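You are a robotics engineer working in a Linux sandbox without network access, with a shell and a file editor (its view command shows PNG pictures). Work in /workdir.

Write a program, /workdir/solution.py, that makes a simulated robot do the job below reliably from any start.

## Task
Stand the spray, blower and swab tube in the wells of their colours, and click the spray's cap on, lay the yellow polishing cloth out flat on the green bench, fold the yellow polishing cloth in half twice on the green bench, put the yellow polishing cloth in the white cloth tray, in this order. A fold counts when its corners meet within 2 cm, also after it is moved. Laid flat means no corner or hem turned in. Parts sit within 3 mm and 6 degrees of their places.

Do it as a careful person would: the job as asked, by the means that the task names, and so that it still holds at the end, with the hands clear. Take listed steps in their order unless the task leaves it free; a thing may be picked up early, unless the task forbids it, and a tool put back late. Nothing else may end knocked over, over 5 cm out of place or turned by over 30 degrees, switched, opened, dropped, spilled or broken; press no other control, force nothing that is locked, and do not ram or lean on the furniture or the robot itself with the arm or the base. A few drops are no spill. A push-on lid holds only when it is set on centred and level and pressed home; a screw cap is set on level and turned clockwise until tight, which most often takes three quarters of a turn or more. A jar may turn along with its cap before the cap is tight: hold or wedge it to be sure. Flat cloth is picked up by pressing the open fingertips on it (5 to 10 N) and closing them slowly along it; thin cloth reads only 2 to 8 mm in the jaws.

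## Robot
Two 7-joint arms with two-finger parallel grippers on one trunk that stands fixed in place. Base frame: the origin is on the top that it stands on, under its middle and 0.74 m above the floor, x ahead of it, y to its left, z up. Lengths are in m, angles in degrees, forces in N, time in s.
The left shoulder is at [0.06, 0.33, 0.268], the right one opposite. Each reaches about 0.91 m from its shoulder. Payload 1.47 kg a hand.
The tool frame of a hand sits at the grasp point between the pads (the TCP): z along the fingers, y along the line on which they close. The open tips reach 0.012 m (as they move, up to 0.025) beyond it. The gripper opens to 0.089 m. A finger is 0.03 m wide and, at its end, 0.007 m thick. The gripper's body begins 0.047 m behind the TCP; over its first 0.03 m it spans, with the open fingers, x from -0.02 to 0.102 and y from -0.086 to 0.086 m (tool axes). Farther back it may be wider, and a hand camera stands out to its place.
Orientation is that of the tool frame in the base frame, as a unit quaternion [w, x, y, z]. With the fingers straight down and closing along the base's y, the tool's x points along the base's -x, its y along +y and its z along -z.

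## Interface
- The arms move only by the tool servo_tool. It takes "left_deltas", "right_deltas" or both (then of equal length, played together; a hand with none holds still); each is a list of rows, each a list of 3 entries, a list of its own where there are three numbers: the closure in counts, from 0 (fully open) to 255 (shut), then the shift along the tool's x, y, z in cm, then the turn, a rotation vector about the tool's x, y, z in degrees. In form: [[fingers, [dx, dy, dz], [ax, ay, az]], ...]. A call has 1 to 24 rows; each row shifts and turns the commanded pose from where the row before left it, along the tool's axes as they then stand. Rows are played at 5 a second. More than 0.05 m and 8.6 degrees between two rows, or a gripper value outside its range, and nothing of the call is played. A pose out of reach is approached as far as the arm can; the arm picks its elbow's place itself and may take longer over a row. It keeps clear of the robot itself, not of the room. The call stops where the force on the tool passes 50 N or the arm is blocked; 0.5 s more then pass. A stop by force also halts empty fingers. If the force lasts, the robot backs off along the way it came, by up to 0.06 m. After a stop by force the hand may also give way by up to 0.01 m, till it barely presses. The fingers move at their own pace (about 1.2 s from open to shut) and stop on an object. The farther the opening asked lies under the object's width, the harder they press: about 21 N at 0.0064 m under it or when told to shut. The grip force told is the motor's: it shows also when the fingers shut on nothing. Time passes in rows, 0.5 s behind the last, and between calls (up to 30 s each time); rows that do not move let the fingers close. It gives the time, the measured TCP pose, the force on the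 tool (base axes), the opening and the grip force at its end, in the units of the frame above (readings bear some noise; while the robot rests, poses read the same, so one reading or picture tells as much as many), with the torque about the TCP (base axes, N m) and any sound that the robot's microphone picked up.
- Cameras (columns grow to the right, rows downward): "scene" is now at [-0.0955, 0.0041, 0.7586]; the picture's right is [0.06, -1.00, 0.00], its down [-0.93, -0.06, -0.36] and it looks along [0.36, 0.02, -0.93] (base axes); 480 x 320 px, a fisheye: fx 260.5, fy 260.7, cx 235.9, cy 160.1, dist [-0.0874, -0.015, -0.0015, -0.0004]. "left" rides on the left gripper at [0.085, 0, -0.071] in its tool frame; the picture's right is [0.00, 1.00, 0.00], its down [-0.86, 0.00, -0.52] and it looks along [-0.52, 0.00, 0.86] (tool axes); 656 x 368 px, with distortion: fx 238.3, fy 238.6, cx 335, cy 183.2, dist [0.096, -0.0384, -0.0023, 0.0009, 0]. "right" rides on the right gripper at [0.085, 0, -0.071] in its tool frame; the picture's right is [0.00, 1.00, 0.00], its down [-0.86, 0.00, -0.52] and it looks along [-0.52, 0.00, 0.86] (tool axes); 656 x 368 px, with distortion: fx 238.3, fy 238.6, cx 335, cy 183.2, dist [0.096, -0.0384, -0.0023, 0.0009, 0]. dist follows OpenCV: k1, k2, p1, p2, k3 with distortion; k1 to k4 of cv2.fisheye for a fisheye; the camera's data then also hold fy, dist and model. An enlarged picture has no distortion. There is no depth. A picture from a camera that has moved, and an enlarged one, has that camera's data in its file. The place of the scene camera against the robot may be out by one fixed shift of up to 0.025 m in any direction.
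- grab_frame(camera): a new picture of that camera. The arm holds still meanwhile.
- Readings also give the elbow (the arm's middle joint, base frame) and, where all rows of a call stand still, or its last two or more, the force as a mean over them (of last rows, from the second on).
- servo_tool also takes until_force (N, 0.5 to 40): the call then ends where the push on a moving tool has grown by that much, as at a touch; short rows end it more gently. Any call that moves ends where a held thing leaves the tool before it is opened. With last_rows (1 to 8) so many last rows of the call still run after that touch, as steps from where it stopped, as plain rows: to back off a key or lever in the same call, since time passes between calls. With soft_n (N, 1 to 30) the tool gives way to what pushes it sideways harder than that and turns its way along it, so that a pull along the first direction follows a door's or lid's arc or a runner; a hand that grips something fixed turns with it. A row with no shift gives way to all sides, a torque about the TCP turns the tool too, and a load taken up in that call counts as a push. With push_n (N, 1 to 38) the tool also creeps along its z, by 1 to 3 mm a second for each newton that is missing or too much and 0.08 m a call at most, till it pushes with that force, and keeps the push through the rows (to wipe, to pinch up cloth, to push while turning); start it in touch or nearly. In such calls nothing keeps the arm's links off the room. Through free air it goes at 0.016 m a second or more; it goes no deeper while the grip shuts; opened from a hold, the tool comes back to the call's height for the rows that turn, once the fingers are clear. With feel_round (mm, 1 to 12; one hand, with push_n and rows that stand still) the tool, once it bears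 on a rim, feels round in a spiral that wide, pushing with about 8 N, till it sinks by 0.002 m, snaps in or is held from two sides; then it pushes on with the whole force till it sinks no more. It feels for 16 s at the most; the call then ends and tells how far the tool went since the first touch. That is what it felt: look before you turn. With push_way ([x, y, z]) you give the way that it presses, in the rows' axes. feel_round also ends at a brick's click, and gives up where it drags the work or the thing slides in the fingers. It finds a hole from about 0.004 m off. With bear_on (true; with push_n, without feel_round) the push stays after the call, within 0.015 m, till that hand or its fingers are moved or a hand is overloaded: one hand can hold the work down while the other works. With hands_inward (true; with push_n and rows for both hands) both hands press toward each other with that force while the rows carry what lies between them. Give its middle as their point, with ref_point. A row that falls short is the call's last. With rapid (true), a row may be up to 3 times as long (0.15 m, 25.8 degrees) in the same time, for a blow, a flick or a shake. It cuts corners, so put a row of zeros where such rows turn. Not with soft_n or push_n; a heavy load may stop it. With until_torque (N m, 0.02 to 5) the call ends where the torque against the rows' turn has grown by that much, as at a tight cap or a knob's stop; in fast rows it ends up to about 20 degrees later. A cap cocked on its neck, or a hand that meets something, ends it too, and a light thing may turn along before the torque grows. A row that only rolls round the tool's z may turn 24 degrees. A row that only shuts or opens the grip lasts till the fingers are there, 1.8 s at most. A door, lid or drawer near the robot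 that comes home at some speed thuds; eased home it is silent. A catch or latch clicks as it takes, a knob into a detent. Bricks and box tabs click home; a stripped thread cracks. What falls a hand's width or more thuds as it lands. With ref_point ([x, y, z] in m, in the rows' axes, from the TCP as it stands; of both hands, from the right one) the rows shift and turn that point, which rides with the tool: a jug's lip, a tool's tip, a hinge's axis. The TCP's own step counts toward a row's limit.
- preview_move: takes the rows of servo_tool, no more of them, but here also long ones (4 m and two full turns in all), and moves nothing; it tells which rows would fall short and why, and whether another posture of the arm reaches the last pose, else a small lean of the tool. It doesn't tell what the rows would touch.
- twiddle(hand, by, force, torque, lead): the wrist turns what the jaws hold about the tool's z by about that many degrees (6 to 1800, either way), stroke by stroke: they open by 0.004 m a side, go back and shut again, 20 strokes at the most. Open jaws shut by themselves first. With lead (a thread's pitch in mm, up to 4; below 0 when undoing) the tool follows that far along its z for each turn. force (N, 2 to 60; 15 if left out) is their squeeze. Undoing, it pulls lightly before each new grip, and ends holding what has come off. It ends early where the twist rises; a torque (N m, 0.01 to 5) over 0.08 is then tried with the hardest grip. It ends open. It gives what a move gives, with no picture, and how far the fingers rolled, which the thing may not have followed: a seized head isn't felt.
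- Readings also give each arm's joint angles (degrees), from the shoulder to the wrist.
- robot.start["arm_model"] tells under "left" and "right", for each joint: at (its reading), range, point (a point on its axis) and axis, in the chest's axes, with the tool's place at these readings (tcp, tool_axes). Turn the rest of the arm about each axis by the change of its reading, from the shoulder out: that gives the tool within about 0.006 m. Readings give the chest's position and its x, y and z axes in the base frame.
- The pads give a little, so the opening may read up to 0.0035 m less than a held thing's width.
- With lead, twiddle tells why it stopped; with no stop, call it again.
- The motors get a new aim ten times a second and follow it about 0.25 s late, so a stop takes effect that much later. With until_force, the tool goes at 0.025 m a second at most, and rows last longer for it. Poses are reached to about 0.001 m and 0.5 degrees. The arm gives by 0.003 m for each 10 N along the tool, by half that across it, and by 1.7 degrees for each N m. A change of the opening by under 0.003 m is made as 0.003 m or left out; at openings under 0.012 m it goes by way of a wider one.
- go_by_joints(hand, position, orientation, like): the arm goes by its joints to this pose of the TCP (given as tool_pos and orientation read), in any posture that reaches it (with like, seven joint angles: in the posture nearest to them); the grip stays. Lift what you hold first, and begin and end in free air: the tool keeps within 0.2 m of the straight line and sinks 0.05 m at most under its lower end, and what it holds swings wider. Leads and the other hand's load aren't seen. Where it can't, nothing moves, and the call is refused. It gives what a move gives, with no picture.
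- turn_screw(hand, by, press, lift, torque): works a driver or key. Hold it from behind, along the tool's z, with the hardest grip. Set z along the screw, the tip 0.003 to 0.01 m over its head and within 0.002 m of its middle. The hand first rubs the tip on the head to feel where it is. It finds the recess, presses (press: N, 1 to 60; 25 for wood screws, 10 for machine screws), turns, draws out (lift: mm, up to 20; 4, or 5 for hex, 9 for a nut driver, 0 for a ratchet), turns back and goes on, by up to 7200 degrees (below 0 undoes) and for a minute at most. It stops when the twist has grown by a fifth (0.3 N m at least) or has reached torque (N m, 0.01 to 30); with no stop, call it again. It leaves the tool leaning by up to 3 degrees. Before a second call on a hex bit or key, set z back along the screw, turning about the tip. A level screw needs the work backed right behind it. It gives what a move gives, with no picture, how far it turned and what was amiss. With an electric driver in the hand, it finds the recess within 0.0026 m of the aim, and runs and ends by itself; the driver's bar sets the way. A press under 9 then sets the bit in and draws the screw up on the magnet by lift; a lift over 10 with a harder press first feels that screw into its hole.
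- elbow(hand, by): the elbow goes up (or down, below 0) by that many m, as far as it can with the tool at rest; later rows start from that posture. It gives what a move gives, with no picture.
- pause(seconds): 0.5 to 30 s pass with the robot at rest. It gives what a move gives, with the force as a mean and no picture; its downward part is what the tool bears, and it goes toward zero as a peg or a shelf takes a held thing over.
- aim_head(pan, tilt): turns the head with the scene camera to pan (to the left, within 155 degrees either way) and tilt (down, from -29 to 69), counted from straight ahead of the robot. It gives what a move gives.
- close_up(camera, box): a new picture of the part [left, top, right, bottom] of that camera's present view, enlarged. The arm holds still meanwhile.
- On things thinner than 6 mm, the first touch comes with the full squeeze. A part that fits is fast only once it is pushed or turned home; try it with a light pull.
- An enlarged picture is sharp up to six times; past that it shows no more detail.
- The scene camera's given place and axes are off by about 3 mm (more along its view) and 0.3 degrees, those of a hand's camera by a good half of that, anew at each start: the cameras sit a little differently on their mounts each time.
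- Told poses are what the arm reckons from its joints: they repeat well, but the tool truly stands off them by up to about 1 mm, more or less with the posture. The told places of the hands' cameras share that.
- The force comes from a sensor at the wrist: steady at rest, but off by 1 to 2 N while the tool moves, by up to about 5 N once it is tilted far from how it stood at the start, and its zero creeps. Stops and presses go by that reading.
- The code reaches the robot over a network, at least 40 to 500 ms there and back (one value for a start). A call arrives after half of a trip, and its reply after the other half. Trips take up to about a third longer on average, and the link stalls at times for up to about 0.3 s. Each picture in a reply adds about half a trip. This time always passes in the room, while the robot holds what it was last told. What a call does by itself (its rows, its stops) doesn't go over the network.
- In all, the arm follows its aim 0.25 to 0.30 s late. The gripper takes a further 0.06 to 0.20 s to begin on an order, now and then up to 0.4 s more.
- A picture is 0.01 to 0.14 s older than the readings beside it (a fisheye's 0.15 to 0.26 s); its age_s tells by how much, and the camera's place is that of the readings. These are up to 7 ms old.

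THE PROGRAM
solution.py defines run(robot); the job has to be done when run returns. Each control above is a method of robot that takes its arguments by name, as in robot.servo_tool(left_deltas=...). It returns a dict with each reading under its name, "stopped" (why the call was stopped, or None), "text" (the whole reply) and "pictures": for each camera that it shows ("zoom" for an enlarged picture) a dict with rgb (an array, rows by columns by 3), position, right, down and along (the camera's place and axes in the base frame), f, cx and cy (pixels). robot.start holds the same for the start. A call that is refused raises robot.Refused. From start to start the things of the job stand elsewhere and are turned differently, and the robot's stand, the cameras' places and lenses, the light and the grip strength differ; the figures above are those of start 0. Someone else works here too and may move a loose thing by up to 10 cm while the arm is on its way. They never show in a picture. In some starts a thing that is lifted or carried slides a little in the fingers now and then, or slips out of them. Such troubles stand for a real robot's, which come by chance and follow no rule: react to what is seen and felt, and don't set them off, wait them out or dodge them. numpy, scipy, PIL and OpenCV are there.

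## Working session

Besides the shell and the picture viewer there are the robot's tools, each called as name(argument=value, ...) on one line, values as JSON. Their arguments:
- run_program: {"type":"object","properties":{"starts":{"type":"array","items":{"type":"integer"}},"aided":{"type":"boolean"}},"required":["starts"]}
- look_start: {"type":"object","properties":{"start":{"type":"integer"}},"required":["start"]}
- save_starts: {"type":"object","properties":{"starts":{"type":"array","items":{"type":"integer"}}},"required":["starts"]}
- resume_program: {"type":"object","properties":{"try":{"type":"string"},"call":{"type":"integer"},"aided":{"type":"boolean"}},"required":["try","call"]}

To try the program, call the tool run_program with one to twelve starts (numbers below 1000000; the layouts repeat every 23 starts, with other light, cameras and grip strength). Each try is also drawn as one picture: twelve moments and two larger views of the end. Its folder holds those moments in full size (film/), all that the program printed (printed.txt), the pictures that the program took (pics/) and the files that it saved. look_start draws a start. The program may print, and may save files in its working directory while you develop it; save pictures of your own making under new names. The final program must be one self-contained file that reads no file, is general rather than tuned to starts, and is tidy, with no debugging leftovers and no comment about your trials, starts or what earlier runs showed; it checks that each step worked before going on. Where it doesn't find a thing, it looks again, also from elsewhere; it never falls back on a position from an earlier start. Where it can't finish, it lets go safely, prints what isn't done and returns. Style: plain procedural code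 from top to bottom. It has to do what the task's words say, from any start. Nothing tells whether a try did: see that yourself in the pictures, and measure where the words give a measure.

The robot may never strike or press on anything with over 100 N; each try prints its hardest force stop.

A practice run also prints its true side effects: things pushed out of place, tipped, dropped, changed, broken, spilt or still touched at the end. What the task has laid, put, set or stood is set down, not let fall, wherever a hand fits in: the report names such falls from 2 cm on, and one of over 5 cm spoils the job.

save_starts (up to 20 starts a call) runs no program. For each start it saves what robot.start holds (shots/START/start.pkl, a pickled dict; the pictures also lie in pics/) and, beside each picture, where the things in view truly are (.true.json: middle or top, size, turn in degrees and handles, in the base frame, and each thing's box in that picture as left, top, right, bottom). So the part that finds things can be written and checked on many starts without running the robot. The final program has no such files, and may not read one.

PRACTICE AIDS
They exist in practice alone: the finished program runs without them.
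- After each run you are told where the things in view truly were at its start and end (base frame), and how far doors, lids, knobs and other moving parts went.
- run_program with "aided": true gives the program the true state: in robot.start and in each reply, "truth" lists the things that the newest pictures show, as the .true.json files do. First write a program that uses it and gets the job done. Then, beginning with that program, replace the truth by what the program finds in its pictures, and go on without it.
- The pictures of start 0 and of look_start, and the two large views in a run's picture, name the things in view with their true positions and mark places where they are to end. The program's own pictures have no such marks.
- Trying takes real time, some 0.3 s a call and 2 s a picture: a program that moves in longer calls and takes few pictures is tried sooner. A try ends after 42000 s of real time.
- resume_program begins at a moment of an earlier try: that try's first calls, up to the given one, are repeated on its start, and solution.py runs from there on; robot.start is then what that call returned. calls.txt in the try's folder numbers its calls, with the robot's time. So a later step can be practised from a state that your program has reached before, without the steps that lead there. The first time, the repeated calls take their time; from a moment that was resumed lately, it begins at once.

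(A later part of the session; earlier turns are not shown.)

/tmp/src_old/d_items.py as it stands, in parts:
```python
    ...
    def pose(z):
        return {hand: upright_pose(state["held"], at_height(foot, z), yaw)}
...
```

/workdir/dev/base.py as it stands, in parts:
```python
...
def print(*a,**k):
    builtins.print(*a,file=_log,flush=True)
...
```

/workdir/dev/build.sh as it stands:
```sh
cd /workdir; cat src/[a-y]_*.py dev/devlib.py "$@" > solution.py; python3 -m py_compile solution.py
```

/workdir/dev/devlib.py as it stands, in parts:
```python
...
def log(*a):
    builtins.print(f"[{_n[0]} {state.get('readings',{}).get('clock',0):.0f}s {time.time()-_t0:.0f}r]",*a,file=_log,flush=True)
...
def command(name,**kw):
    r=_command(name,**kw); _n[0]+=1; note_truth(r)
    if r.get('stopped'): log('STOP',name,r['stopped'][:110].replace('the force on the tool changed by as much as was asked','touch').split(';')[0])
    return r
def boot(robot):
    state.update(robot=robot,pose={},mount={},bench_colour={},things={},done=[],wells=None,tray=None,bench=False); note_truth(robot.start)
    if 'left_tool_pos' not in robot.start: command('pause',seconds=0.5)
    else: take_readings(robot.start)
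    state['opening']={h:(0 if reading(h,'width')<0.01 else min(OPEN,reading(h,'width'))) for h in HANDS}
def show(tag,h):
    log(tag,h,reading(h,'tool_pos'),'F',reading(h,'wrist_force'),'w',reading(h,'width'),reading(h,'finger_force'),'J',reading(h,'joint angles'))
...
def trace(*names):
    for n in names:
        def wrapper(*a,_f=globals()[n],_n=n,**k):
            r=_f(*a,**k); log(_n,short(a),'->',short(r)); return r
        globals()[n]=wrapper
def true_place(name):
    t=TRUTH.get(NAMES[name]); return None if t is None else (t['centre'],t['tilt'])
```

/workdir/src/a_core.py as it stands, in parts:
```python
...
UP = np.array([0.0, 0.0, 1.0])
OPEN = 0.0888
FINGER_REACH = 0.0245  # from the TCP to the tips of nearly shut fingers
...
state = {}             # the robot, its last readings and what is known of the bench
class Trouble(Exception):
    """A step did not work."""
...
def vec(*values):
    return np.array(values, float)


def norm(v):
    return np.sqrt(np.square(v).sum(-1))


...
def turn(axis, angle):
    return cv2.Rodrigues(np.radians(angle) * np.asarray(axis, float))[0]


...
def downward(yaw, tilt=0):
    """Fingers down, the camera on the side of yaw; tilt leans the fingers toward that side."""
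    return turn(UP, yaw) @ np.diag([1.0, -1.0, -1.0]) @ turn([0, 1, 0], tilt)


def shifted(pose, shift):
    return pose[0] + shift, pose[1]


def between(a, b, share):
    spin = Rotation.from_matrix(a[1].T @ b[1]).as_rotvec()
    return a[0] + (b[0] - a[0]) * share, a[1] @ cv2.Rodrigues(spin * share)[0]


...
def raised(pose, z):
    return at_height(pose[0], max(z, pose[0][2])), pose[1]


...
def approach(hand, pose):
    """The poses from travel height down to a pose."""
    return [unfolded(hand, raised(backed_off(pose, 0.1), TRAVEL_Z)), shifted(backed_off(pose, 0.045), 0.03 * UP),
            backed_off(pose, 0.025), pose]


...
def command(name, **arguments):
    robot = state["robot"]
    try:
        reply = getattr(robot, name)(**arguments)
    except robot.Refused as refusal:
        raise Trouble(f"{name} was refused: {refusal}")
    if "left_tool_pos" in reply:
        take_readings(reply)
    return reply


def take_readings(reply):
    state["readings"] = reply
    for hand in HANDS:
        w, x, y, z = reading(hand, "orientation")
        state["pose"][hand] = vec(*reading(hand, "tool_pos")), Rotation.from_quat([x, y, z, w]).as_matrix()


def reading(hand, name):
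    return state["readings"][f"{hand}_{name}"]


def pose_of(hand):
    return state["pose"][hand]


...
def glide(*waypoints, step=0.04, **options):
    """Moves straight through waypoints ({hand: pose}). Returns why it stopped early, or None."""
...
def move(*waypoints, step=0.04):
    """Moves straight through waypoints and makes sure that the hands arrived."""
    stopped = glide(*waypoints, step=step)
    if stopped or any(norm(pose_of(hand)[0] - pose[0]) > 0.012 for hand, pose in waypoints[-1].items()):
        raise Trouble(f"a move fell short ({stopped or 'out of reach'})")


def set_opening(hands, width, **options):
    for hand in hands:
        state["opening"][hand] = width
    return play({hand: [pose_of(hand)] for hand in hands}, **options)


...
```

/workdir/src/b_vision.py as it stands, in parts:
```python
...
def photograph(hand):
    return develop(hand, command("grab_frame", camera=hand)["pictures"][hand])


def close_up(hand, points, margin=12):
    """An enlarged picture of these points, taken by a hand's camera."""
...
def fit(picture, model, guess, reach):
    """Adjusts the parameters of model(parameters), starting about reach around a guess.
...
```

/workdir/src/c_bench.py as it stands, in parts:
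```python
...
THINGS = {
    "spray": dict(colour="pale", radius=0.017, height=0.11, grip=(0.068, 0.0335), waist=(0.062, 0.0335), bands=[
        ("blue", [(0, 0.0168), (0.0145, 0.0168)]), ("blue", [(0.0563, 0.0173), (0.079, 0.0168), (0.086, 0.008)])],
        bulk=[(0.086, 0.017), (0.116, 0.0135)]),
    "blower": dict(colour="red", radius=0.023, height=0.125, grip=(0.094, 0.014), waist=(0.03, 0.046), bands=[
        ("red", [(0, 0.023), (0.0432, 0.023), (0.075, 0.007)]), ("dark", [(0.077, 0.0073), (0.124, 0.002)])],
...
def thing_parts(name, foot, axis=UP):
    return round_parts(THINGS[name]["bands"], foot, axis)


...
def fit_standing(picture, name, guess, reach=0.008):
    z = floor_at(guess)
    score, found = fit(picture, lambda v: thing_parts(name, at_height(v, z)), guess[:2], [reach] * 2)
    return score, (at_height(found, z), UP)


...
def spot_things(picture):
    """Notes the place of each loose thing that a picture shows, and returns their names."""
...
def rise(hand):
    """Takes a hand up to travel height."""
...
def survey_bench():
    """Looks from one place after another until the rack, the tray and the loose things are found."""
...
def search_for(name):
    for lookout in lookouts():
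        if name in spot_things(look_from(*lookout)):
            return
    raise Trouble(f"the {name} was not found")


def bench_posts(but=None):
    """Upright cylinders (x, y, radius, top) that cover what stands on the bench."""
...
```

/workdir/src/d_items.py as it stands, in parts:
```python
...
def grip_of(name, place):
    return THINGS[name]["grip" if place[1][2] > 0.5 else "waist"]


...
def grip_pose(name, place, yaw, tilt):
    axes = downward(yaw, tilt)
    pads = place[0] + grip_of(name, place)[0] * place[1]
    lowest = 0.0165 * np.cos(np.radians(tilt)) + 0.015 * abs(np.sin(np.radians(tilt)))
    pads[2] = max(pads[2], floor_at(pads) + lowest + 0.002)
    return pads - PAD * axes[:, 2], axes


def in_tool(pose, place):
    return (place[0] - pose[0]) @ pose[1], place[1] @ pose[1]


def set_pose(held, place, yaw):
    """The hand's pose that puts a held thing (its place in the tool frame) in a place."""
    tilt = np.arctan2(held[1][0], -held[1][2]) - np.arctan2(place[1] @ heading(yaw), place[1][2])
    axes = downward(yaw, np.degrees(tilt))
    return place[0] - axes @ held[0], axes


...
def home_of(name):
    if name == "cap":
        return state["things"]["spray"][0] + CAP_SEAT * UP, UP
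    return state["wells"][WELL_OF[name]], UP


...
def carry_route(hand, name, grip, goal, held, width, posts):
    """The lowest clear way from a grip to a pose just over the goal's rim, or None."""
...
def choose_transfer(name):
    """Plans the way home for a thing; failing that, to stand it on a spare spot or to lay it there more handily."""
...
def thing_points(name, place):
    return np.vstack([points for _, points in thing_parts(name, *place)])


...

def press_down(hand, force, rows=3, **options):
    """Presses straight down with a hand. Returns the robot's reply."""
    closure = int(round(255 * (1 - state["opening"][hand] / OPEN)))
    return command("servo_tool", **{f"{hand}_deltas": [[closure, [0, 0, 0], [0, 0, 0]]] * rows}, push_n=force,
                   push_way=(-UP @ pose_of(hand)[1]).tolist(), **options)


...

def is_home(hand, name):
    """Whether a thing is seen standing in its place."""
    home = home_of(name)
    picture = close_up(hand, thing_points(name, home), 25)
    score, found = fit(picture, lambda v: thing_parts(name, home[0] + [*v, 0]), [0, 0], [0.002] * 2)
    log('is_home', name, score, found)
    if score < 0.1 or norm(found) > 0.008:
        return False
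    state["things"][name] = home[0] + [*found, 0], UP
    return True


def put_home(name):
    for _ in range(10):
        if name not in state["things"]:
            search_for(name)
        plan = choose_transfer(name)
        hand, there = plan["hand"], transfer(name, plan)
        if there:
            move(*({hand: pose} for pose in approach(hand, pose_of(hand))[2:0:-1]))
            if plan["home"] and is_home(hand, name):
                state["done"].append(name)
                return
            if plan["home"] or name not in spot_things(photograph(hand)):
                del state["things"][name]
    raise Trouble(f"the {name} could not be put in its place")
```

run_program(starts=[1,2,3,4,5,6,8,9], aided=true)

```text
start 1: the program ran to its end; ended at 148 s after 100 calls; force stops 0; side effects: none; picture: runs/019_start1/film.png
truly, at the start (base frame, m): cleaner spray middle [0.275, -0.362, 0.055], turned 29.0 degrees; dust blower middle [0.118, -0.224, 0.063], turned -90.0 degrees; swab tube middle [0.587, -0.326, 0.045], turned -157.0 degrees; spray cap middle [0.51, -0.358, 0.015], turned -42.0 degrees; yellow polishing cloth middle [0.262, 0.199, 0.02], its own corners [[0.325, 0.157, 0.001], [0.372, 0.218, 0.014], [0.195, 0.275, 0.001], [0.24, 0.071, 0.003]], 23% lying open; green bench top [0.21, 0.05, 0.0], turned 90.0 degrees; white cloth tray top [0.43, -0.17, 0.004], turned 90.0 degrees; white cloth tray middle [0.43, -0.17, 0.013], turned 90.0 degrees
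truly, at the end (base frame, m): cleaner spray middle [0.24, -0.201, 0.06], turned 29.0 degrees; dust blower middle [0.24, -0.137, 0.068], turned -91.0 degrees; swab tube middle [0.241, -0.075, 0.05], turned -142.0 degrees; spray cap middle [0.24, -0.201, 0.106], turned -43.0 degrees; yellow polishing cloth middle [0.262, 0.199, 0.02], its own corners [[0.325, 0.157, 0.001], [0.372, 0.218, 0.014], [0.195, 0.275, 0.001], [0.24, 0.071, 0.003]], 23% lying open; green bench top [0.21, 0.05, 0.0], turned 90.0 degrees; white cloth tray top [0.43, -0.17, 0.004], turned 90.0 degrees; white cloth tray middle [0.43, -0.17, 0.013], turned 90.0 degrees

start 2: the program ran to its end; ended at 116 s after 88 calls; force stops 0; side effects: none; picture: runs/019_start2/film.png
truly, at the start (base frame, m): cleaner spray middle [0.204, -0.392, 0.055], turned -100.0 degrees; dust blower middle [0.295, -0.39, 0.063], turned 153.0 degrees; swab tube middle [0.532, -0.383, 0.045], turned 157.0 degrees; spray cap middle [0.069, -0.17, 0.015], turned -158.0 degrees; yellow polishing cloth middle [0.242, 0.122, 0.019], its own corners [[0.308, 0.08, 0.001], [0.344, 0.151, 0.007], [0.171, 0.181, 0.011], [0.197, 0.02, 0.001]], 20% lying open; green bench top [0.21, 0.0, 0.0], turned 90.0 degrees; white cloth tray top [0.43, -0.22, 0.004], turned 90.0 degrees; white cloth tray middle [0.43, -0.22, 0.013], turned 90.0 degrees
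truly, at the end (base frame, m): cleaner spray middle [0.24, -0.249, 0.06], turned -100.0 degrees; dust blower middle [0.24, -0.185, 0.068], turned 153.0 degrees; swab tube middle [0.241, -0.126, 0.05], turned -172.0 degrees; spray cap middle [0.24, -0.249, 0.106], turned -162.0 degrees; yellow polishing cloth middle [0.242, 0.122, 0.019], its own corners [[0.308, 0.08, 0.001], [0.344, 0.151, 0.007], [0.171, 0.181, 0.011], [0.197, 0.02, 0.001]], 20% lying open; green bench top [0.21, 0.0, 0.0], turned 90.0 degrees; white cloth tray top [0.43, -0.22, 0.004], turned 90.0 degrees; red test lead middle [0.258, 0.61, 0.003]; white cloth tray middle [0.43, -0.22, 0.013], turned 90.0 degrees; yellow test lead middle [0.258, 0.726, 0.003]

start 3: the program ran to its end; ended at 136 s after 84 calls; force stops 0; side effects: none; picture: runs/019_start3/film.png
truly, at the start (base frame, m): cleaner spray middle [0.374, -0.37, 0.055], turned 68.0 degrees; dust blower middle [0.547, -0.373, 0.063], turned 29.0 degrees; swab tube middle [0.453, -0.38, 0.045], turned 74.0 degrees; spray cap middle [0.191, -0.333, 0.015], turned 112.0 degrees; yellow polishing cloth middle [0.308, 0.209, 0.018], its own corners [[0.354, 0.169, 0.001], [0.425, 0.195, 0.016], [0.244, 0.293, 0.001], [0.226, 0.107, 0.001]], 25% lying open; green bench top [0.21, 0.0, 0.0], turned 90.0 degrees; white cloth tray top [0.43, -0.22, 0.004], turned 90.0 degrees; white cloth tray middle [0.43, -0.22, 0.013], turned 90.0 degrees
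truly, at the end (base frame, m): cleaner spray middle [0.24, -0.249, 0.06], turned 70.0 degrees; dust blower middle [0.24, -0.187, 0.068], turned 29.0 degrees; swab tube middle [0.239, -0.125, 0.05], turned 104.0 degrees; spray cap middle [0.24, -0.25, 0.108], turned 126.0 degrees; yellow polishing cloth middle [0.308, 0.209, 0.018], its own corners [[0.354, 0.169, 0.001], [0.425, 0.195, 0.016], [0.244, 0.293, 0.001], [0.226, 0.107, 0.001]], 25% lying open; green bench top [0.21, 0.0, 0.0], turned 90.0 degrees; white cloth tray top [0.43, -0.22, 0.004], turned 90.0 degrees; red test lead middle [0.258, 0.61, 0.003]; white cloth tray middle [0.43, -0.22, 0.013], turned 90.0 degrees; red plug middle [0.131, 0.584, 0.006], turned 90.0 degrees; yellow test lead middle [0.258, 0.726, 0.003]; red plug middle [0.131, 0.636, 0.006], turned 90.0 degrees; yellow plug middle [0.134, 0.7, 0.006], turned 90.0 degrees; yellow plug middle [0.134, 0.752, 0.006], turned 90.0 degrees

start 4: the program ran to its end; ended at 142 s after 92 calls; force stops 0; side effects: none; picture: runs/019_start4/film.png
truly, at the start (base frame, m): cleaner spray middle [0.206, -0.367, 0.055], turned 13.0 degrees; dust blower middle [0.444, -0.379, 0.063], turned -36.0 degrees; swab tube middle [0.188, -0.285, 0.045], turned -39.0 degrees; spray cap middle [0.548, -0.372, 0.015], turned 70.0 degrees; yellow polishing cloth middle [0.316, 0.126, 0.017], its own corners [[0.398, 0.088, 0.001], [0.425, 0.158, 0.005], [0.233, 0.17, 0.002], [0.275, 0.018, 0.001]], 26% lying open; green bench top [0.21, 0.0, 0.0], turned 90.0 degrees; white cloth tray top [0.43, -0.22, 0.004], turned 90.0 degrees; white cloth tray middle [0.43, -0.22, 0.013], turned 90.0 degrees
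truly, at the end (base frame, m): cleaner spray middle [0.24, -0.25, 0.06], turned 29.0 degrees; dust blower middle [0.24, -0.186, 0.068], turned -36.0 degrees; swab tube middle [0.241, -0.125, 0.05], turned 97.0 degrees; spray cap middle [0.24, -0.25, 0.108], turned 40.0 degrees; yellow polishing cloth middle [0.316, 0.126, 0.017], its own corners [[0.398, 0.088, 0.001], [0.425, 0.158, 0.005], [0.233, 0.17, 0.002], [0.275, 0.018, 0.001]], 26% lying open; green bench top [0.21, 0.0, 0.0], turned 90.0 degrees; white cloth tray top [0.43, -0.22, 0.004], turned 90.0 degrees; red test lead middle [0.258, 0.61, 0.003]; white cloth tray middle [0.43, -0.22, 0.013], turned 90.0 degrees

start 5: the program ran to its end; ended at 118 s after 86 calls; force stops 0; side effects: none; picture: runs/019_start5/film.png
truly, at the start (base frame, m): cleaner spray middle [0.353, -0.315, 0.055], turned 83.0 degrees; dust blower middle [0.189, -0.307, 0.063], turned 161.0 degrees; swab tube middle [0.276, -0.327, 0.045], turned -108.0 degrees; spray cap middle [0.097, -0.135, 0.015], turned -118.0 degrees; yellow polishing cloth middle [0.328, 0.218, 0.021], its own corners [[0.364, 0.17, 0.001], [0.43, 0.197, 0.02], [0.275, 0.28, 0.003], [0.276, 0.119, 0.001]], 22% lying open; green bench top [0.21, 0.05, 0.0], turned 90.0 degrees; white cloth tray top [0.43, -0.17, 0.004], turned 90.0 degrees; white cloth tray middle [0.43, -0.17, 0.013], turned 90.0 degrees
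truly, at the end (base frame, m): cleaner spray middle [0.24, -0.199, 0.06], turned 83.0 degrees; dust blower middle [0.239, -0.135, 0.068], turned 160.0 degrees; swab tube middle [0.241, -0.075, 0.05], turned -45.0 degrees; spray cap middle [0.24, -0.199, 0.106], turned -118.0 degrees; yellow polishing cloth middle [0.328, 0.218, 0.021], its own corners [[0.364, 0.17, 0.001], [0.43, 0.197, 0.02], [0.275, 0.28, 0.003], [0.276, 0.119, 0.001]], 22% lying open; green bench top [0.21, 0.05, 0.0], turned 90.0 degrees; white cloth tray top [0.43, -0.17, 0.004], turned 90.0 degrees; red test lead middle [0.258, 0.66, 0.003]; white cloth tray middle [0.43, -0.17, 0.013], turned 90.0 degrees

start 6: the program ran to its end; ended at 145 s after 86 calls; force stops 0; side effects: none; picture: runs/019_start6/film.png
truly, at the start (base frame, m): dust blower middle [0.415, -0.375, 0.063], turned 36.0 degrees; swab tube middle [0.543, -0.376, 0.045], turned 139.0 degrees; spray cap middle [0.154, -0.214, 0.015], turned -44.0 degrees; yellow polishing cloth middle [0.298, 0.138, 0.019], its own corners [[0.346, 0.118, 0.001], [0.392, 0.181, 0.006], [0.191, 0.151, 0.003], [0.254, 0.013, 0.001]], 25% lying open; green bench top [0.21, 0.0, 0.0], turned 90.0 degrees; white cloth tray top [0.43, -0.22, 0.004], turned 90.0 degrees; white cloth tray middle [0.43, -0.22, 0.013], turned 90.0 degrees
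truly, at the end (base frame, m): cleaner spray middle [0.241, -0.25, 0.06], turned 165.0 degrees; dust blower middle [0.24, -0.185, 0.068], turned 36.0 degrees; swab tube middle [0.24, -0.126, 0.05], turned 173.0 degrees; spray cap middle [0.241, -0.25, 0.106], turned -74.0 degrees; yellow polishing cloth middle [0.298, 0.138, 0.019], its own corners [[0.346, 0.118, 0.001], [0.392, 0.181, 0.006], [0.191, 0.151, 0.003], [0.254, 0.013, 0.001]], 25% lying open; green bench top [0.21, 0.0, 0.0], turned 90.0 degrees; white cloth tray top [0.43, -0.22, 0.004], turned 90.0 degrees; red test lead middle [0.258, 0.61, 0.003]; white cloth tray middle [0.43, -0.22, 0.013], turned 90.0 degrees; yellow test lead middle [0.258, 0.726, 0.003]

start 8: the program ran to its end; ended at 142 s after 85 calls; force stops 0; side effects: none; picture: runs/019_start8/film.png
truly, at the start (base frame, m): cleaner spray middle [0.206, -0.312, 0.055], turned 63.0 degrees; dust blower middle [0.328, -0.324, 0.063], turned -52.0 degrees; swab tube middle [0.465, -0.325, 0.045], turned -62.0 degrees; spray cap middle [0.138, -0.251, 0.015], turned 120.0 degrees; yellow polishing cloth middle [0.368, 0.213, 0.02], its own corners [[0.439, 0.17, 0.001], [0.473, 0.241, 0.009], [0.273, 0.253, 0.001], [0.362, 0.115, 0.001]], 23% lying open; green bench top [0.21, 0.05, 0.0], turned 90.0 degrees; white cloth tray top [0.43, -0.17, 0.004], turned 90.0 degrees; white cloth tray middle [0.43, -0.17, 0.013], turned 90.0 degrees
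truly, at the end (base frame, m): cleaner spray middle [0.24, -0.2, 0.06], turned 63.0 degrees; dust blower middle [0.241, -0.136, 0.068], turned -52.0 degrees; swab tube middle [0.241, -0.075, 0.05], turned -32.0 degrees; spray cap middle [0.24, -0.2, 0.108], turned 121.0 degrees; yellow polishing cloth middle [0.368, 0.213, 0.02], its own corners [[0.439, 0.17, 0.001], [0.473, 0.241, 0.009], [0.273, 0.253, 0.001], [0.362, 0.115, 0.001]], 23% lying open; green bench top [0.21, 0.05, 0.0], turned 90.0 degrees; white cloth tray top [0.43, -0.17, 0.004], turned 90.0 degrees; white cloth tray middle [0.43, -0.17, 0.013], turned 90.0 degrees

start 9: the program ran to its end; ended at 116 s after 85 calls; force stops 0; side effects: none; picture: runs/019_start9/film.png
truly, at the start (base frame, m): cleaner spray middle [0.203, -0.342, 0.055], turned -89.0 degrees; dust blower middle [0.344, -0.393, 0.063], turned -61.0 degrees; swab tube middle [0.261, -0.39, 0.045], turned -66.0 degrees; spray cap middle [0.014, -0.199, 0.015], turned 40.0 degrees; yellow polishing cloth middle [0.216, 0.13, 0.019], its own corners [[0.243, 0.078, 0.001], [0.318, 0.108, 0.011], [0.146, 0.215, 0.003], [0.12, 0.033, 0.001]], 24% lying open; green bench top [0.16, 0.0, 0.0], turned 90.0 degrees; white cloth tray top [0.38, -0.22, 0.004], turned 90.0 degrees; white cloth tray middle [0.38, -0.22, 0.013], turned 90.0 degrees; door lever middle [-0.272, -0.611, 0.281], turned to -0.0 degrees (shut 0.0, open 40.0); door middle [-0.272, -0.9, 0.259], turned to 0.0 degrees (shut 0.0, open 100.0)
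truly, at the end (base frame, m): cleaner spray middle [0.19, -0.25, 0.06], turned -89.0 degrees; dust blower middle [0.19, -0.185, 0.068], turned -46.0 degrees; swab tube middle [0.19, -0.124, 0.05], turned 10.0 degrees; spray cap middle [0.19, -0.25, 0.106], turned 39.0 degrees; yellow polishing cloth middle [0.216, 0.13, 0.019], its own corners [[0.243, 0.078, 0.001], [0.318, 0.108, 0.011], [0.146, 0.215, 0.003], [0.12, 0.033, 0.001]], 24% lying open; green bench top [0.16, 0.0, 0.0], turned 90.0 degrees; white cloth tray top [0.38, -0.22, 0.004], turned 90.0 degrees; white cloth tray middle [0.38, -0.22, 0.013], turned 90.0 degrees; yellow test lead middle [0.208, 0.726, 0.003]
truly, parts that move: door lever turns from 0 (shut) to 40 (open) degrees: -0 at the start, -0 to -0 on the way, -0 at the end; door turns from 0 (shut) to 100 (open) degrees: 0 at the start, 0 to 0 on the way, 0 at the end
```

```bash
cd /workdir; grep -h -E 'heard' runs/019*/log.txt | cut -c1-120;  grep -E 'slide' runs/019*/log.txt | grep -vE '\[ ?-?0\.0?0?[012]? +-?0\.0?0?[012]? +-?0\.0?0?[012]? *\] [012] ' | cut -c1-150; grep -h is_home runs/019*/log.txt | awk '{printf "%s %s| ", $5, substr($(NF>8?7:6),1,4)}'; echo; grep -E 'not gripped|search|felt|TROUBLE' runs/019*/log.txt | cut -c1-220; sed -n '/blower/,/DONE blower/p' runs/019_start1/log.txt | cut -c1-170 | head -20
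```

```text
[95 142s 154r] heard snap over goal [0.0018 0.0015 0.    ]
[83 112s 128r] heard snap over goal [ 0.0009  0.0006 -0.0102]
[80 131s 143r] heard None over goal [ 0.0005 -0.0015  0.0023]
[87 136s 154r] heard None over goal [ 0.0017 -0.0012  0.0022]
[81 113s 124r] heard snap over goal [0.0018 0.0017 0.0007]
[81 139s 142r] heard snap over goal [0.0002 0.0006 0.0004]
[81 137s 156r] heard None over goal [ 0.0004 -0.0013  0.0023]
[80 111s 122r] heard snap over goal [ 0.0002 -0.0011  0.0001]
runs/019_start5/log.txt:[39 53s 61r] slide [-0.001 -0.    -0.002] 3 w 0.0144
spray 0.32| blower 0.44| swab 0.41| cap 0.49| spray 0.32| blower [-0.| swab 0.35| cap 0.56| spray 0.32| blower 0.38| swab 0.35| cap 0.50| spray [| blower 0.38| swab 0.20| cap 0.49| spray 0.32| blower 0.46| swab 0.36| cap [0.0| spray 0.24| blower 0.38| swab 0.35| cap 0.49| spray [-0.| blower 0.38| swab 0.41| cap 0.42| spray 0.33| blower 0.38| swab 0.33| cap 0.46| 
runs/019_start1/log.txt:[73 108s 116r] not gripped ([0.5104, -0.3585, 0.0],[0.0, 0.0, 1.0]) ([0.562, -0.324, 0.015], 0)
runs/019_start1/log.txt:[78 115s 123r] not gripped ([0.5623, -0.3245, 0.0],[0.0, 0.0, 1.0]) ([0.562, -0.324, 0.015], 0)
[25 36s 43r] choose_transfer (blower) -> (right,60,-40,60)
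[25 36s 43r] believed ([0.1179, -0.2226, 0.0],[0.0, 0.0, 1.0]) true ([0.118, -0.224, 0.063], 0)
[36 49s 55r] gripped w 0.016 ([0.1177, -0.2249, 0.0],[0.0, 0.0, 1.0]) ([0.117, -0.223, 0.063], 0)
[37 51s 57r]   carry z 0.132 d [-0.     0.001  0.   ] 0 w 0.016
[38 54s 60r]   carry z 0.17 d [0. 0. 0.] 0 w 0.016
[39 54s 61r] slide [0. 0. 0.] 0 w 0.016
[41 59s 68r] STOP servo_tool stopped in row 6 (right hand): touch
[41 59s 68r] lower_to (right,([0.2438, -0.1302, 0.1067],[])) -> 0.0002396
[42 60s 69r] transfer True
[44 62s 71r] is_home blower 0.44150013 [-0.0019 -0.0042]
[44 62s 71r] DONE blower ([0.24, -0.137, 0.068], 0)
```

```bash
cd /workdir; tail -9 runs/019_start3/log.txt | cut -c1-200; sed -n 76,84p runs/019_start3/calls.txt; cat > dev/e14.py <<'E'
def run(robot):
    boot(robot); h='right'; state['opening'][h]=0; z0=pose_of(h)[0].copy(); show('start',h)
    for f in (10,20,30,38,38):
        r=press_down(h,f,rows=5,bear_on=True); log(f,r.get('heard'),pose_of(h)[0]-z0,reading(h,'wrist_force'),reading(h,'torque'))
    photograph(h); log(true_place('cap'),true_place('spray'))
E
sh dev/build.sh dev/e14.py
```

```text
[75 109s 114r]   carry z 0.183 d [-0.001  0.001 -0.   ] 0 w 0.0269
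[77 110s 115r]   carry z 0.183 d [-0.001  0.001 -0.001] 0 w 0.0269
[78 110s 116r] slide [-0.001  0.001 -0.001] 0 w 0.0269
[79 114s 120r] STOP servo_tool stopped in row 11 (right hand): touch
[79 114s 120r] lower_to (right,([0.2441, -0.2521, 0.1237],[])) -> 0.01184
[80 131s 143r] heard None over goal [ 0.0005 -0.0015  0.0023]
[81 133s 144r] transfer True
[83 134s 146r] is_home cap 0.50897634 [-0.0022  0.0026]
[83 134s 146r] DONE cap ([0.24, -0.25, 0.108], 0)
76 109.0 s close_up
77 110.2 s servo_tool
78 110.4 s grab_frame
79 113.5 s servo_tool
80 131.4 s servo_tool
81 133.1 s servo_tool
82 134.4 s servo_tool
83 134.5 s close_up
84 136.1 s servo_tool
```

resume_program(try="runs/019_start3", call=79, aided=true)

```text
start 3: the program ran to its end; ended at 122 s after 6 calls; force stops 0; side effects: pl spray is still touched; pl cap is still touched; picture: runs/020_start3/film.png
truly, at the start (base frame, m): cleaner spray middle [0.374, -0.37, 0.055], turned 68.0 degrees; dust blower middle [0.547, -0.373, 0.063], turned 29.0 degrees; swab tube middle [0.453, -0.38, 0.045], turned 74.0 degrees; spray cap middle [0.191, -0.333, 0.015], turned 112.0 degrees; yellow polishing cloth middle [0.308, 0.209, 0.018], its own corners [[0.354, 0.169, 0.001], [0.425, 0.195, 0.016], [0.244, 0.293, 0.001], [0.226, 0.107, 0.001]], 25% lying open; green bench top [0.21, 0.0, 0.0], turned 90.0 degrees; white cloth tray top [0.43, -0.22, 0.004], turned 90.0 degrees; white cloth tray middle [0.43, -0.22, 0.013], turned 90.0 degrees
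truly, at the end (base frame, m): cleaner spray middle [0.241, -0.249, 0.06], turned 70.0 degrees; dust blower middle [0.24, -0.187, 0.068], turned 29.0 degrees; swab tube middle [0.239, -0.125, 0.05], turned 104.0 degrees; spray cap middle [0.241, -0.249, 0.106], turned 134.0 degrees; yellow polishing cloth middle [0.308, 0.209, 0.018], its own corners [[0.354, 0.169, 0.001], [0.425, 0.195, 0.016], [0.244, 0.293, 0.001], [0.226, 0.107, 0.001]], 25% lying open; green bench top [0.21, 0.0, 0.0], turned 90.0 degrees; white cloth tray top [0.43, -0.22, 0.004], turned 90.0 degrees; white cloth tray middle [0.43, -0.22, 0.013], turned 90.0 degrees; red test lead middle [0.258, 0.61, 0.003]; red plug middle [0.131, 0.584, 0.006], turned 90.0 degrees; yellow test lead middle [0.258, 0.726, 0.003]; red plug middle [0.131, 0.636, 0.006], turned 90.0 degrees; yellow plug middle [0.134, 0.7, 0.006], turned 90.0 degrees; yellow plug middle [0.134, 0.752, 0.006], turned 90.0 degrees
```

```bash
cd /workdir; cut -c1-200 runs/020*/log.txt
```

```text
[0 114s 91r] start right [0.243, -0.2522, 0.1355] F [-1.2, 0.4, -0.2] w 0.0269 28.3 J [-8.6, -27.3, 12.5, 158.2, 21.8, 76.3, 20.8]
[1 115s 93r] 10 None [ 0.002  -0.0003 -0.0099] [-4.3, -0.2, 15.7] [-0.07, -0.05, -0.02]
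[2 117s 95r] 20 snap [ 0.0025 -0.0001 -0.0109] [-5.3, -1.6, 19.7] [-0.17, 0.07, -0.04]
[3 119s 97r] 30 None [ 0.0035 -0.0002 -0.0116] [-6.3, -1.1, 29.0] [-0.12, 0.12, -0.04]
[4 120s 99r] 38 None [ 0.0041 -0.0004 -0.0214] [-6.0, -2.7, 29.8] [-0.14, 0.06, -0.01]
[5 122s 101r] 38 None [ 0.0045 -0.0005 -0.0223] [-8.5, -2.9, 37.1] [-0.16, 0.12, 0.05]
[6 122s 102r] ([0.241, -0.249, 0.106], 0) ([0.241, -0.249, 0.06], 0)
```

```bash
cd /workdir; python3 - <<'E'
def sub(f,a,b):
    s=open(f).read(); assert a in s,(f,a); open(f,'w').write(s.replace(a,b))
sub('src/a_core.py','''        take_readings(reply)
    return reply
''','''        take_readings(reply)
    state["heard"] += str(reply.get("heard") or "")
    return reply
''')
sub('dev/devlib.py','bench=False)','bench=False,heard="")')
sub('src/c_bench.py','grip=(0.094, 0.014)','grip=(0.081, 0.014)')
sub('src/d_items.py','''    axes = downward(yaw, tilt)
    pads = place[0] + grip_of(name, place)[0] * place[1]
''','''    axes = downward(yaw, tilt)
    pads = place[0] + grip_of(name, place)[0] * place[1]
    if name == "blower" and place[1][2] > 0.5:
        return pads - FINGER_REACH * axes[:, 2], axes  # the tips alone bear on its tapering nozzle
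''')
s=open('src/d_items.py').read()
i=s.index('def press_down'); j=s.index('def is_home')
s=s[:i]+'''def press_down(hand, force, **options):
    closure = int(round(255 * (1 - state["opening"][hand] / OPEN)))
    command("servo_tool", **{f"{hand}_deltas": [[closure, [0, 0, 0], [0, 0, 0]]] * 6}, push_n=force,
            push_way=(-UP @ pose_of(hand)[1]).tolist(), **options)


def lower_to(hand, pose):
    """Lowers the held thing till it touches. Returns how far over the pose that was."""
    if not glide({hand: shifted(pose, 0.006 * UP)}, step=0.005, until_force=4):
        glide({hand: shifted(pose, -0.004 * UP)}, step=0.0015, until_force=4)
    return pose_of(hand)[0][2] - pose[0][2]


def carry(hand, route):
    """Takes the held thing through a route. Returns whether that went well."""
    return not (glide({hand: route[0]}, step=0.015) or glide(*({hand: pose} for pose in route[1:]), step=0.025))


def insert(hand, goal, feel):
    """Lowers the held thing into its well, feeling for the way in if told to. Returns whether it went in."""
    short = lower_to(hand, goal)
    if short > 0.015 and feel:
        press_down(hand, 8, feel_round=6)
        short = pose_of(hand)[0][2] - goal[0][2]
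    return short < 0.015


def set_cap_on(hand, goal, feel):
    """Sets the held cap on the spray, and presses as hard as the grip allows. Returns whether it went on."""
    spray = state["things"]["spray"]
    score, found = fit_standing(close_up(hand, thing_points("spray", spray)), "spray", spray[0], 0.002)
    if score > 0.2 and norm(found[0] - spray[0]) < 0.004:
        goal, state["things"]["spray"] = shifted(goal, found[0] - spray[0]), found
    move({hand: raised(goal, pose_of(hand)[0][2])})
    state["heard"] = ""
    if lower_to(hand, goal) > 0.019 and feel:
        press_down(hand, 8, feel_round=4)
    for force in (10, 20):
        if not state["heard"] and pose_of(hand)[0][2] - goal[0][2] < 0.019:
            press_down(hand, force, bear_on=True)
    return pose_of(hand)[0][2] - goal[0][2] < 0.009 or bool(state["heard"])


def click_cap(hand):
    """Presses on the cap with shut fingertips, unless it has clicked already."""
    axes = pose_of(hand)[1]
    tip = vec(-0.014 * np.clip(10 * axes[2, 0], -1, 1), 0, FINGER_REACH)
    for _ in range(2):
        if not state["heard"]:
            touch = home_of("cap")[0] + THINGS["cap"]["height"] * UP - axes @ tip, axes
            set_opening([hand], 0)
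            move({hand: shifted(touch, 0.02 * UP)}, step=0.02)
            lower_to(hand, touch)
            for force in (24, 38, 38):
                if not state["heard"]:
                    press_down(hand, force, bear_on=True)
            move({hand: approach(hand, touch)[1]}, step=0.02)
    if not state["heard"]:
        state["doubts"].append("the cap was pressed on, but no click was heard")


def transfer(name, plan, feel):
    """Takes a thing to the place of a plan, else back to where it was. Returns whether it got there."""
    hand, grip = plan["hand"], pick_up(name, plan)
    place, route = state["things"].get(name), None
    if grip:
        held, width = in_tool(grip, place), grip_of(name, place)[1]
        goal = set_pose(held, plan["goal"], plan["goal_yaw"])
        route = carry_route(hand, name, grip, goal, held, width, bench_posts(but=name))
    if route is None:
        set_opening([hand], max(reading(hand, "width") + 0.014, state["opening"][hand], 0.04))
        return False
    there = carry(hand, route)
    if there and plan["home"]:
        there = (set_cap_on if name == "cap" else insert)(hand, goal, feel)
    elif there:
        lower_to(hand, goal)
    if reading(hand, "width") < 0.002:
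        del state["things"][name]
        return False
    if not there:
        here = pose_of(hand)[0]
        done = min(range(len(route)), key=lambda k: norm(route[k][0] - here))
        if carry(hand, [shifted(pose, 0.01 * UP) for pose in route[done::-1]]):
            lower_to(hand, grip)
    set_opening([hand], width + 0.014)
    state["things"][name] = plan["goal"] if there else place
    return there


'''+s[j:]
i=s.index('def is_home')
s=s[:i]+'''def is_home(hand, name):
    """Whether a thing is seen standing in its place."""
    home = home_of(name)
    picture = close_up(hand, thing_points(name, home), 25)
    score, found = fit(picture, lambda v: thing_parts(name, home[0] + [*v, 0]), [0, 0], [0.002] * 2)
    log('is_home', name, score, found)
    return score > (0.3 if name in ("blower", "cap") else 0.17) and norm(found) < 0.008


def put_home(name):
    for attempt in range(10):
        if name not in state["things"]:
            command("pause", seconds=2)
            search_for(name)
        plan = choose_transfer(name)
        hand = plan["hand"]
        if transfer(name, plan, feel=attempt % 3 == 2):
            move(*({hand: pose} for pose in approach(hand, pose_of(hand))[2:0:-1]))
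            if plan["home"] and is_home(hand, name):
                if name == "cap":
                    click_cap(hand)
                state["done"].append(name)
                return
            if plan["home"] or name not in spot_things(photograph(hand)):
                del state["things"][name]
    raise Trouble(f"the {name} could not be put in its place")
'''
open('src/d_items.py','w').write(s)
sub('dev/devlib.py','heard="")','heard="",doubts=[])')
E
grep -h is_home runs/019*/log.txt | sed 's/.*is_home //; s/swab tube/swab/' | awk '{printf "%s %.2f | ", $1,$2} NR%4==0{print ""}'
cat > dev/e15.py <<'E'
trace('choose_transfer','search_for','insert','set_cap_on','click_cap')
CUR={}; DROPPED=[]
_transfer=transfer
def transfer(name,plan,feel):
    CUR.clear(); CUR.update(name=name); log('believed',short(state['things'][name]),'true',true_place(name)); r=_transfer(name,plan,feel); log('transfer',r); return r
_pick=pick_up
def pick_up(name,plan):
    g=_pick(name,plan)
    if g: log('gripped w',reading(plan['hand'],'width'),short(state['things'][name]),true_place(name))
    else: log('not gripped',short(state['things'].get(name)),true_place(name))
    return g
_carry=carry
def carry(hand,route):
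    n=CUR['name']
    if n not in DROPPED:
        DROPPED.append(n); glide({hand:route[0]},{hand:route[1]}); p=pose_of(hand); q=between(p,route[2],0.25)
        q=(q[0]+[0,0,0.01],q[1]@turn([1,0,0],14)@turn([0,1,0],-14)); glide({hand:q}); set_opening([hand],0.07); glide({hand:shifted(p,0.06*UP)}); set_opening([hand],0); photograph(hand); log('DROPPED',true_place(n)); return False
    return _carry(hand,route)
def run(robot):
    boot(robot)
    try: survey_bench()
    except Trouble as t: log('TROUBLE',t); return
    for name in THINGS:
        try: put_home(name); log('DONE',name,true_place(name))
        except Trouble as t: log('TROUBLE',t,true_place(name)); print(t)
        if name=='spray' and 'spray' not in state['done']: return
    rise('right')
E
sh dev/build.sh dev/e15.py
```

```text
spray 0.32 | blower 0.44 | swab 0.41 | cap 0.49 | 
spray 0.33 | blower 0.42 | swab 0.35 | cap 0.56 | 
spray 0.33 | blower 0.39 | swab 0.36 | cap 0.51 | 
spray 0.34 | blower 0.38 | swab 0.21 | cap 0.50 | 
spray 0.33 | blower 0.47 | swab 0.36 | cap 0.55 | 
spray 0.24 | blower 0.38 | swab 0.36 | cap 0.50 | 
spray 0.34 | blower 0.39 | swab 0.42 | cap 0.42 | 
spray 0.34 | blower 0.38 | swab 0.34 | cap 0.46 | 
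```

run_program(starts=[10,11,13,14], aided=true)

```text
start 10: the program ran to its end; ended at 227 s after 167 calls; force stops 0; side effects: none; picture: runs/021_start10/film.png
truly, at the start (base frame, m): cleaner spray middle [0.314, -0.363, 0.055], turned -36.0 degrees; dust blower middle [0.551, -0.38, 0.063], turned -41.0 degrees; swab tube middle [0.482, -0.378, 0.045], turned -113.0 degrees; spray cap middle [0.38, -0.385, 0.015], turned -95.0 degrees; yellow polishing cloth middle [0.341, 0.171, 0.017], its own corners [[0.399, 0.141, 0.001], [0.453, 0.197, 0.004], [0.281, 0.252, 0.001], [0.294, 0.036, 0.002]], 26% lying open; green bench top [0.21, 0.0, 0.0], turned 90.0 degrees; white cloth tray top [0.43, -0.22, 0.004], turned 90.0 degrees; white cloth tray middle [0.43, -0.22, 0.013], turned 90.0 degrees
truly, at the end (base frame, m): cleaner spray middle [0.23, -0.01, 0.017], turned -53.0 degrees; dust blower middle [0.551, -0.38, 0.063], turned -41.0 degrees; swab tube middle [0.482, -0.378, 0.045], turned -113.0 degrees; spray cap middle [0.38, -0.385, 0.015], turned -95.0 degrees; yellow polishing cloth middle [0.341, 0.171, 0.017], its own corners [[0.399, 0.141, 0.001], [0.453, 0.197, 0.004], [0.281, 0.252, 0.001], [0.294, 0.036, 0.002]], 26% lying open; green bench top [0.21, 0.0, 0.0], turned 90.0 degrees; white cloth tray top [0.43, -0.22, 0.004], turned 90.0 degrees; white cloth tray middle [0.43, -0.22, 0.013], turned 90.0 degrees; yellow test lead middle [0.258, 0.726, 0.003]
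the spray could not be put in its place

start 11: the program ran to its end; ended at 100 s after 77 calls; force stops 0; side effects: none; picture: runs/021_start11/film.png
truly, at the start (base frame, m): cleaner spray middle [0.148, -0.198, 0.055], turned -83.0 degrees; dust blower middle [0.388, -0.385, 0.063], turned 18.0 degrees; swab tube middle [0.521, -0.367, 0.045], turned -135.0 degrees; spray cap middle [0.249, -0.336, 0.015], turned 31.0 degrees; yellow polishing cloth middle [0.281, 0.202, 0.02], its own corners [[0.322, 0.179, 0.001], [0.372, 0.235, 0.018], [0.233, 0.18, 0.024], [0.256, 0.075, 0.001]], 21% lying open; green bench top [0.21, 0.0, 0.0], turned 90.0 degrees; white cloth tray top [0.43, -0.22, 0.004], turned 90.0 degrees; white cloth tray middle [0.43, -0.22, 0.013], turned 90.0 degrees
truly, at the end (base frame, m): cleaner spray middle [0.081, -0.195, 0.017], turned -64.0 degrees; dust blower middle [0.388, -0.385, 0.063], turned 18.0 degrees; swab tube middle [0.521, -0.367, 0.045], turned -135.0 degrees; spray cap middle [0.249, -0.336, 0.015], turned 31.0 degrees; yellow polishing cloth middle [0.281, 0.202, 0.02], its own corners [[0.322, 0.179, 0.001], [0.372, 0.235, 0.018], [0.233, 0.18, 0.024], [0.256, 0.075, 0.001]], 21% lying open; green bench top [0.21, 0.0, 0.0], turned 90.0 degrees; white cloth tray top [0.43, -0.22, 0.004], turned 90.0 degrees; red test lead middle [0.258, 0.61, 0.003]; white cloth tray middle [0.43, -0.22, 0.013], turned 90.0 degrees; yellow test lead middle [0.258, 0.726, 0.003]
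the spray could not be put in its place

start 13: the program ran to its end; ended at 321 s after 187 calls; force stops 0; side effects: pl cap on the floor; pl blower on the floor; picture: runs/021_start13/film.png
truly, at the start (base frame, m): cleaner spray middle [0.143, -0.244, 0.055], turned 142.0 degrees; dust blower middle [0.244, -0.405, 0.063], turned -87.0 degrees; swab tube middle [0.5, -0.373, 0.045], turned -116.0 degrees; spray cap middle [0.353, -0.387, 0.015], turned -30.0 degrees; yellow polishing cloth middle [0.266, 0.172, 0.018], its own corners [[0.313, 0.148, 0.001], [0.369, 0.2, 0.018], [0.167, 0.227, 0.002], [0.212, 0.079, 0.001]], 22% lying open; green bench top [0.21, 0.0, 0.0], turned 90.0 degrees; white cloth tray top [0.43, -0.22, 0.004], turned 90.0 degrees; white cloth tray middle [0.43, -0.22, 0.013], turned 90.0 degrees
truly, at the end (base frame, m): cleaner spray middle [0.24, -0.25, 0.06], turned 137.0 degrees; dust blower middle [0.382, -0.541, -0.718], turned -140.0 degrees; swab tube middle [0.24, -0.124, 0.05], turned -70.0 degrees; spray cap middle [0.236, -0.875, -0.725], turned -59.0 degrees; yellow polishing cloth middle [0.266, 0.172, 0.018], its own corners [[0.313, 0.148, 0.001], [0.369, 0.2, 0.018], [0.167, 0.227, 0.002], [0.212, 0.079, 0.001]], 22% lying open; green bench top [0.21, 0.0, 0.0], turned 90.0 degrees; white cloth tray top [0.43, -0.22, 0.004], turned 90.0 degrees; white cloth tray middle [0.43, -0.22, 0.013], turned 90.0 degrees
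the blower was not found
the cap was not found

start 14: the program ran to its end; ended at 311 s after 217 calls; force stops 0; side effects: pl cap on the floor; picture: runs/021_start14/film.png
truly, at the start (base frame, m): cleaner spray middle [0.127, -0.211, 0.055], turned -165.0 degrees; dust blower middle [0.343, -0.366, 0.063], turned 5.0 degrees; swab tube middle [0.248, -0.36, 0.045], turned -144.0 degrees; spray cap middle [0.407, -0.37, 0.015], turned -148.0 degrees; yellow polishing cloth middle [0.314, 0.152, 0.018], its own corners [[0.354, 0.1, 0.001], [0.425, 0.128, 0.012], [0.229, 0.239, 0.001], [0.23, 0.05, 0.001]], 25% lying open; green bench top [0.21, 0.0, 0.0], turned 90.0 degrees; white cloth tray top [0.43, -0.22, 0.004], turned 90.0 degrees; white cloth tray middle [0.43, -0.22, 0.013], turned 90.0 degrees
truly, at the end (base frame, m): cleaner spray middle [0.239, -0.25, 0.06], turned -174.0 degrees; dust blower middle [0.274, -0.414, 0.022], turned -38.0 degrees; swab tube middle [0.241, -0.124, 0.05], turned 135.0 degrees; spray cap middle [0.52, -0.117, -0.725], turned 160.0 degrees; yellow polishing cloth middle [0.314, 0.152, 0.018], its own corners [[0.354, 0.1, 0.001], [0.425, 0.128, 0.012], [0.229, 0.239, 0.001], [0.23, 0.05, 0.001]], 25% lying open; green bench top [0.21, 0.0, 0.0], turned 90.0 degrees; white cloth tray top [0.43, -0.22, 0.004], turned 90.0 degrees; white cloth tray middle [0.43, -0.22, 0.013], turned 90.0 degrees
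there is no room to grip the blower
the cap was not found
```

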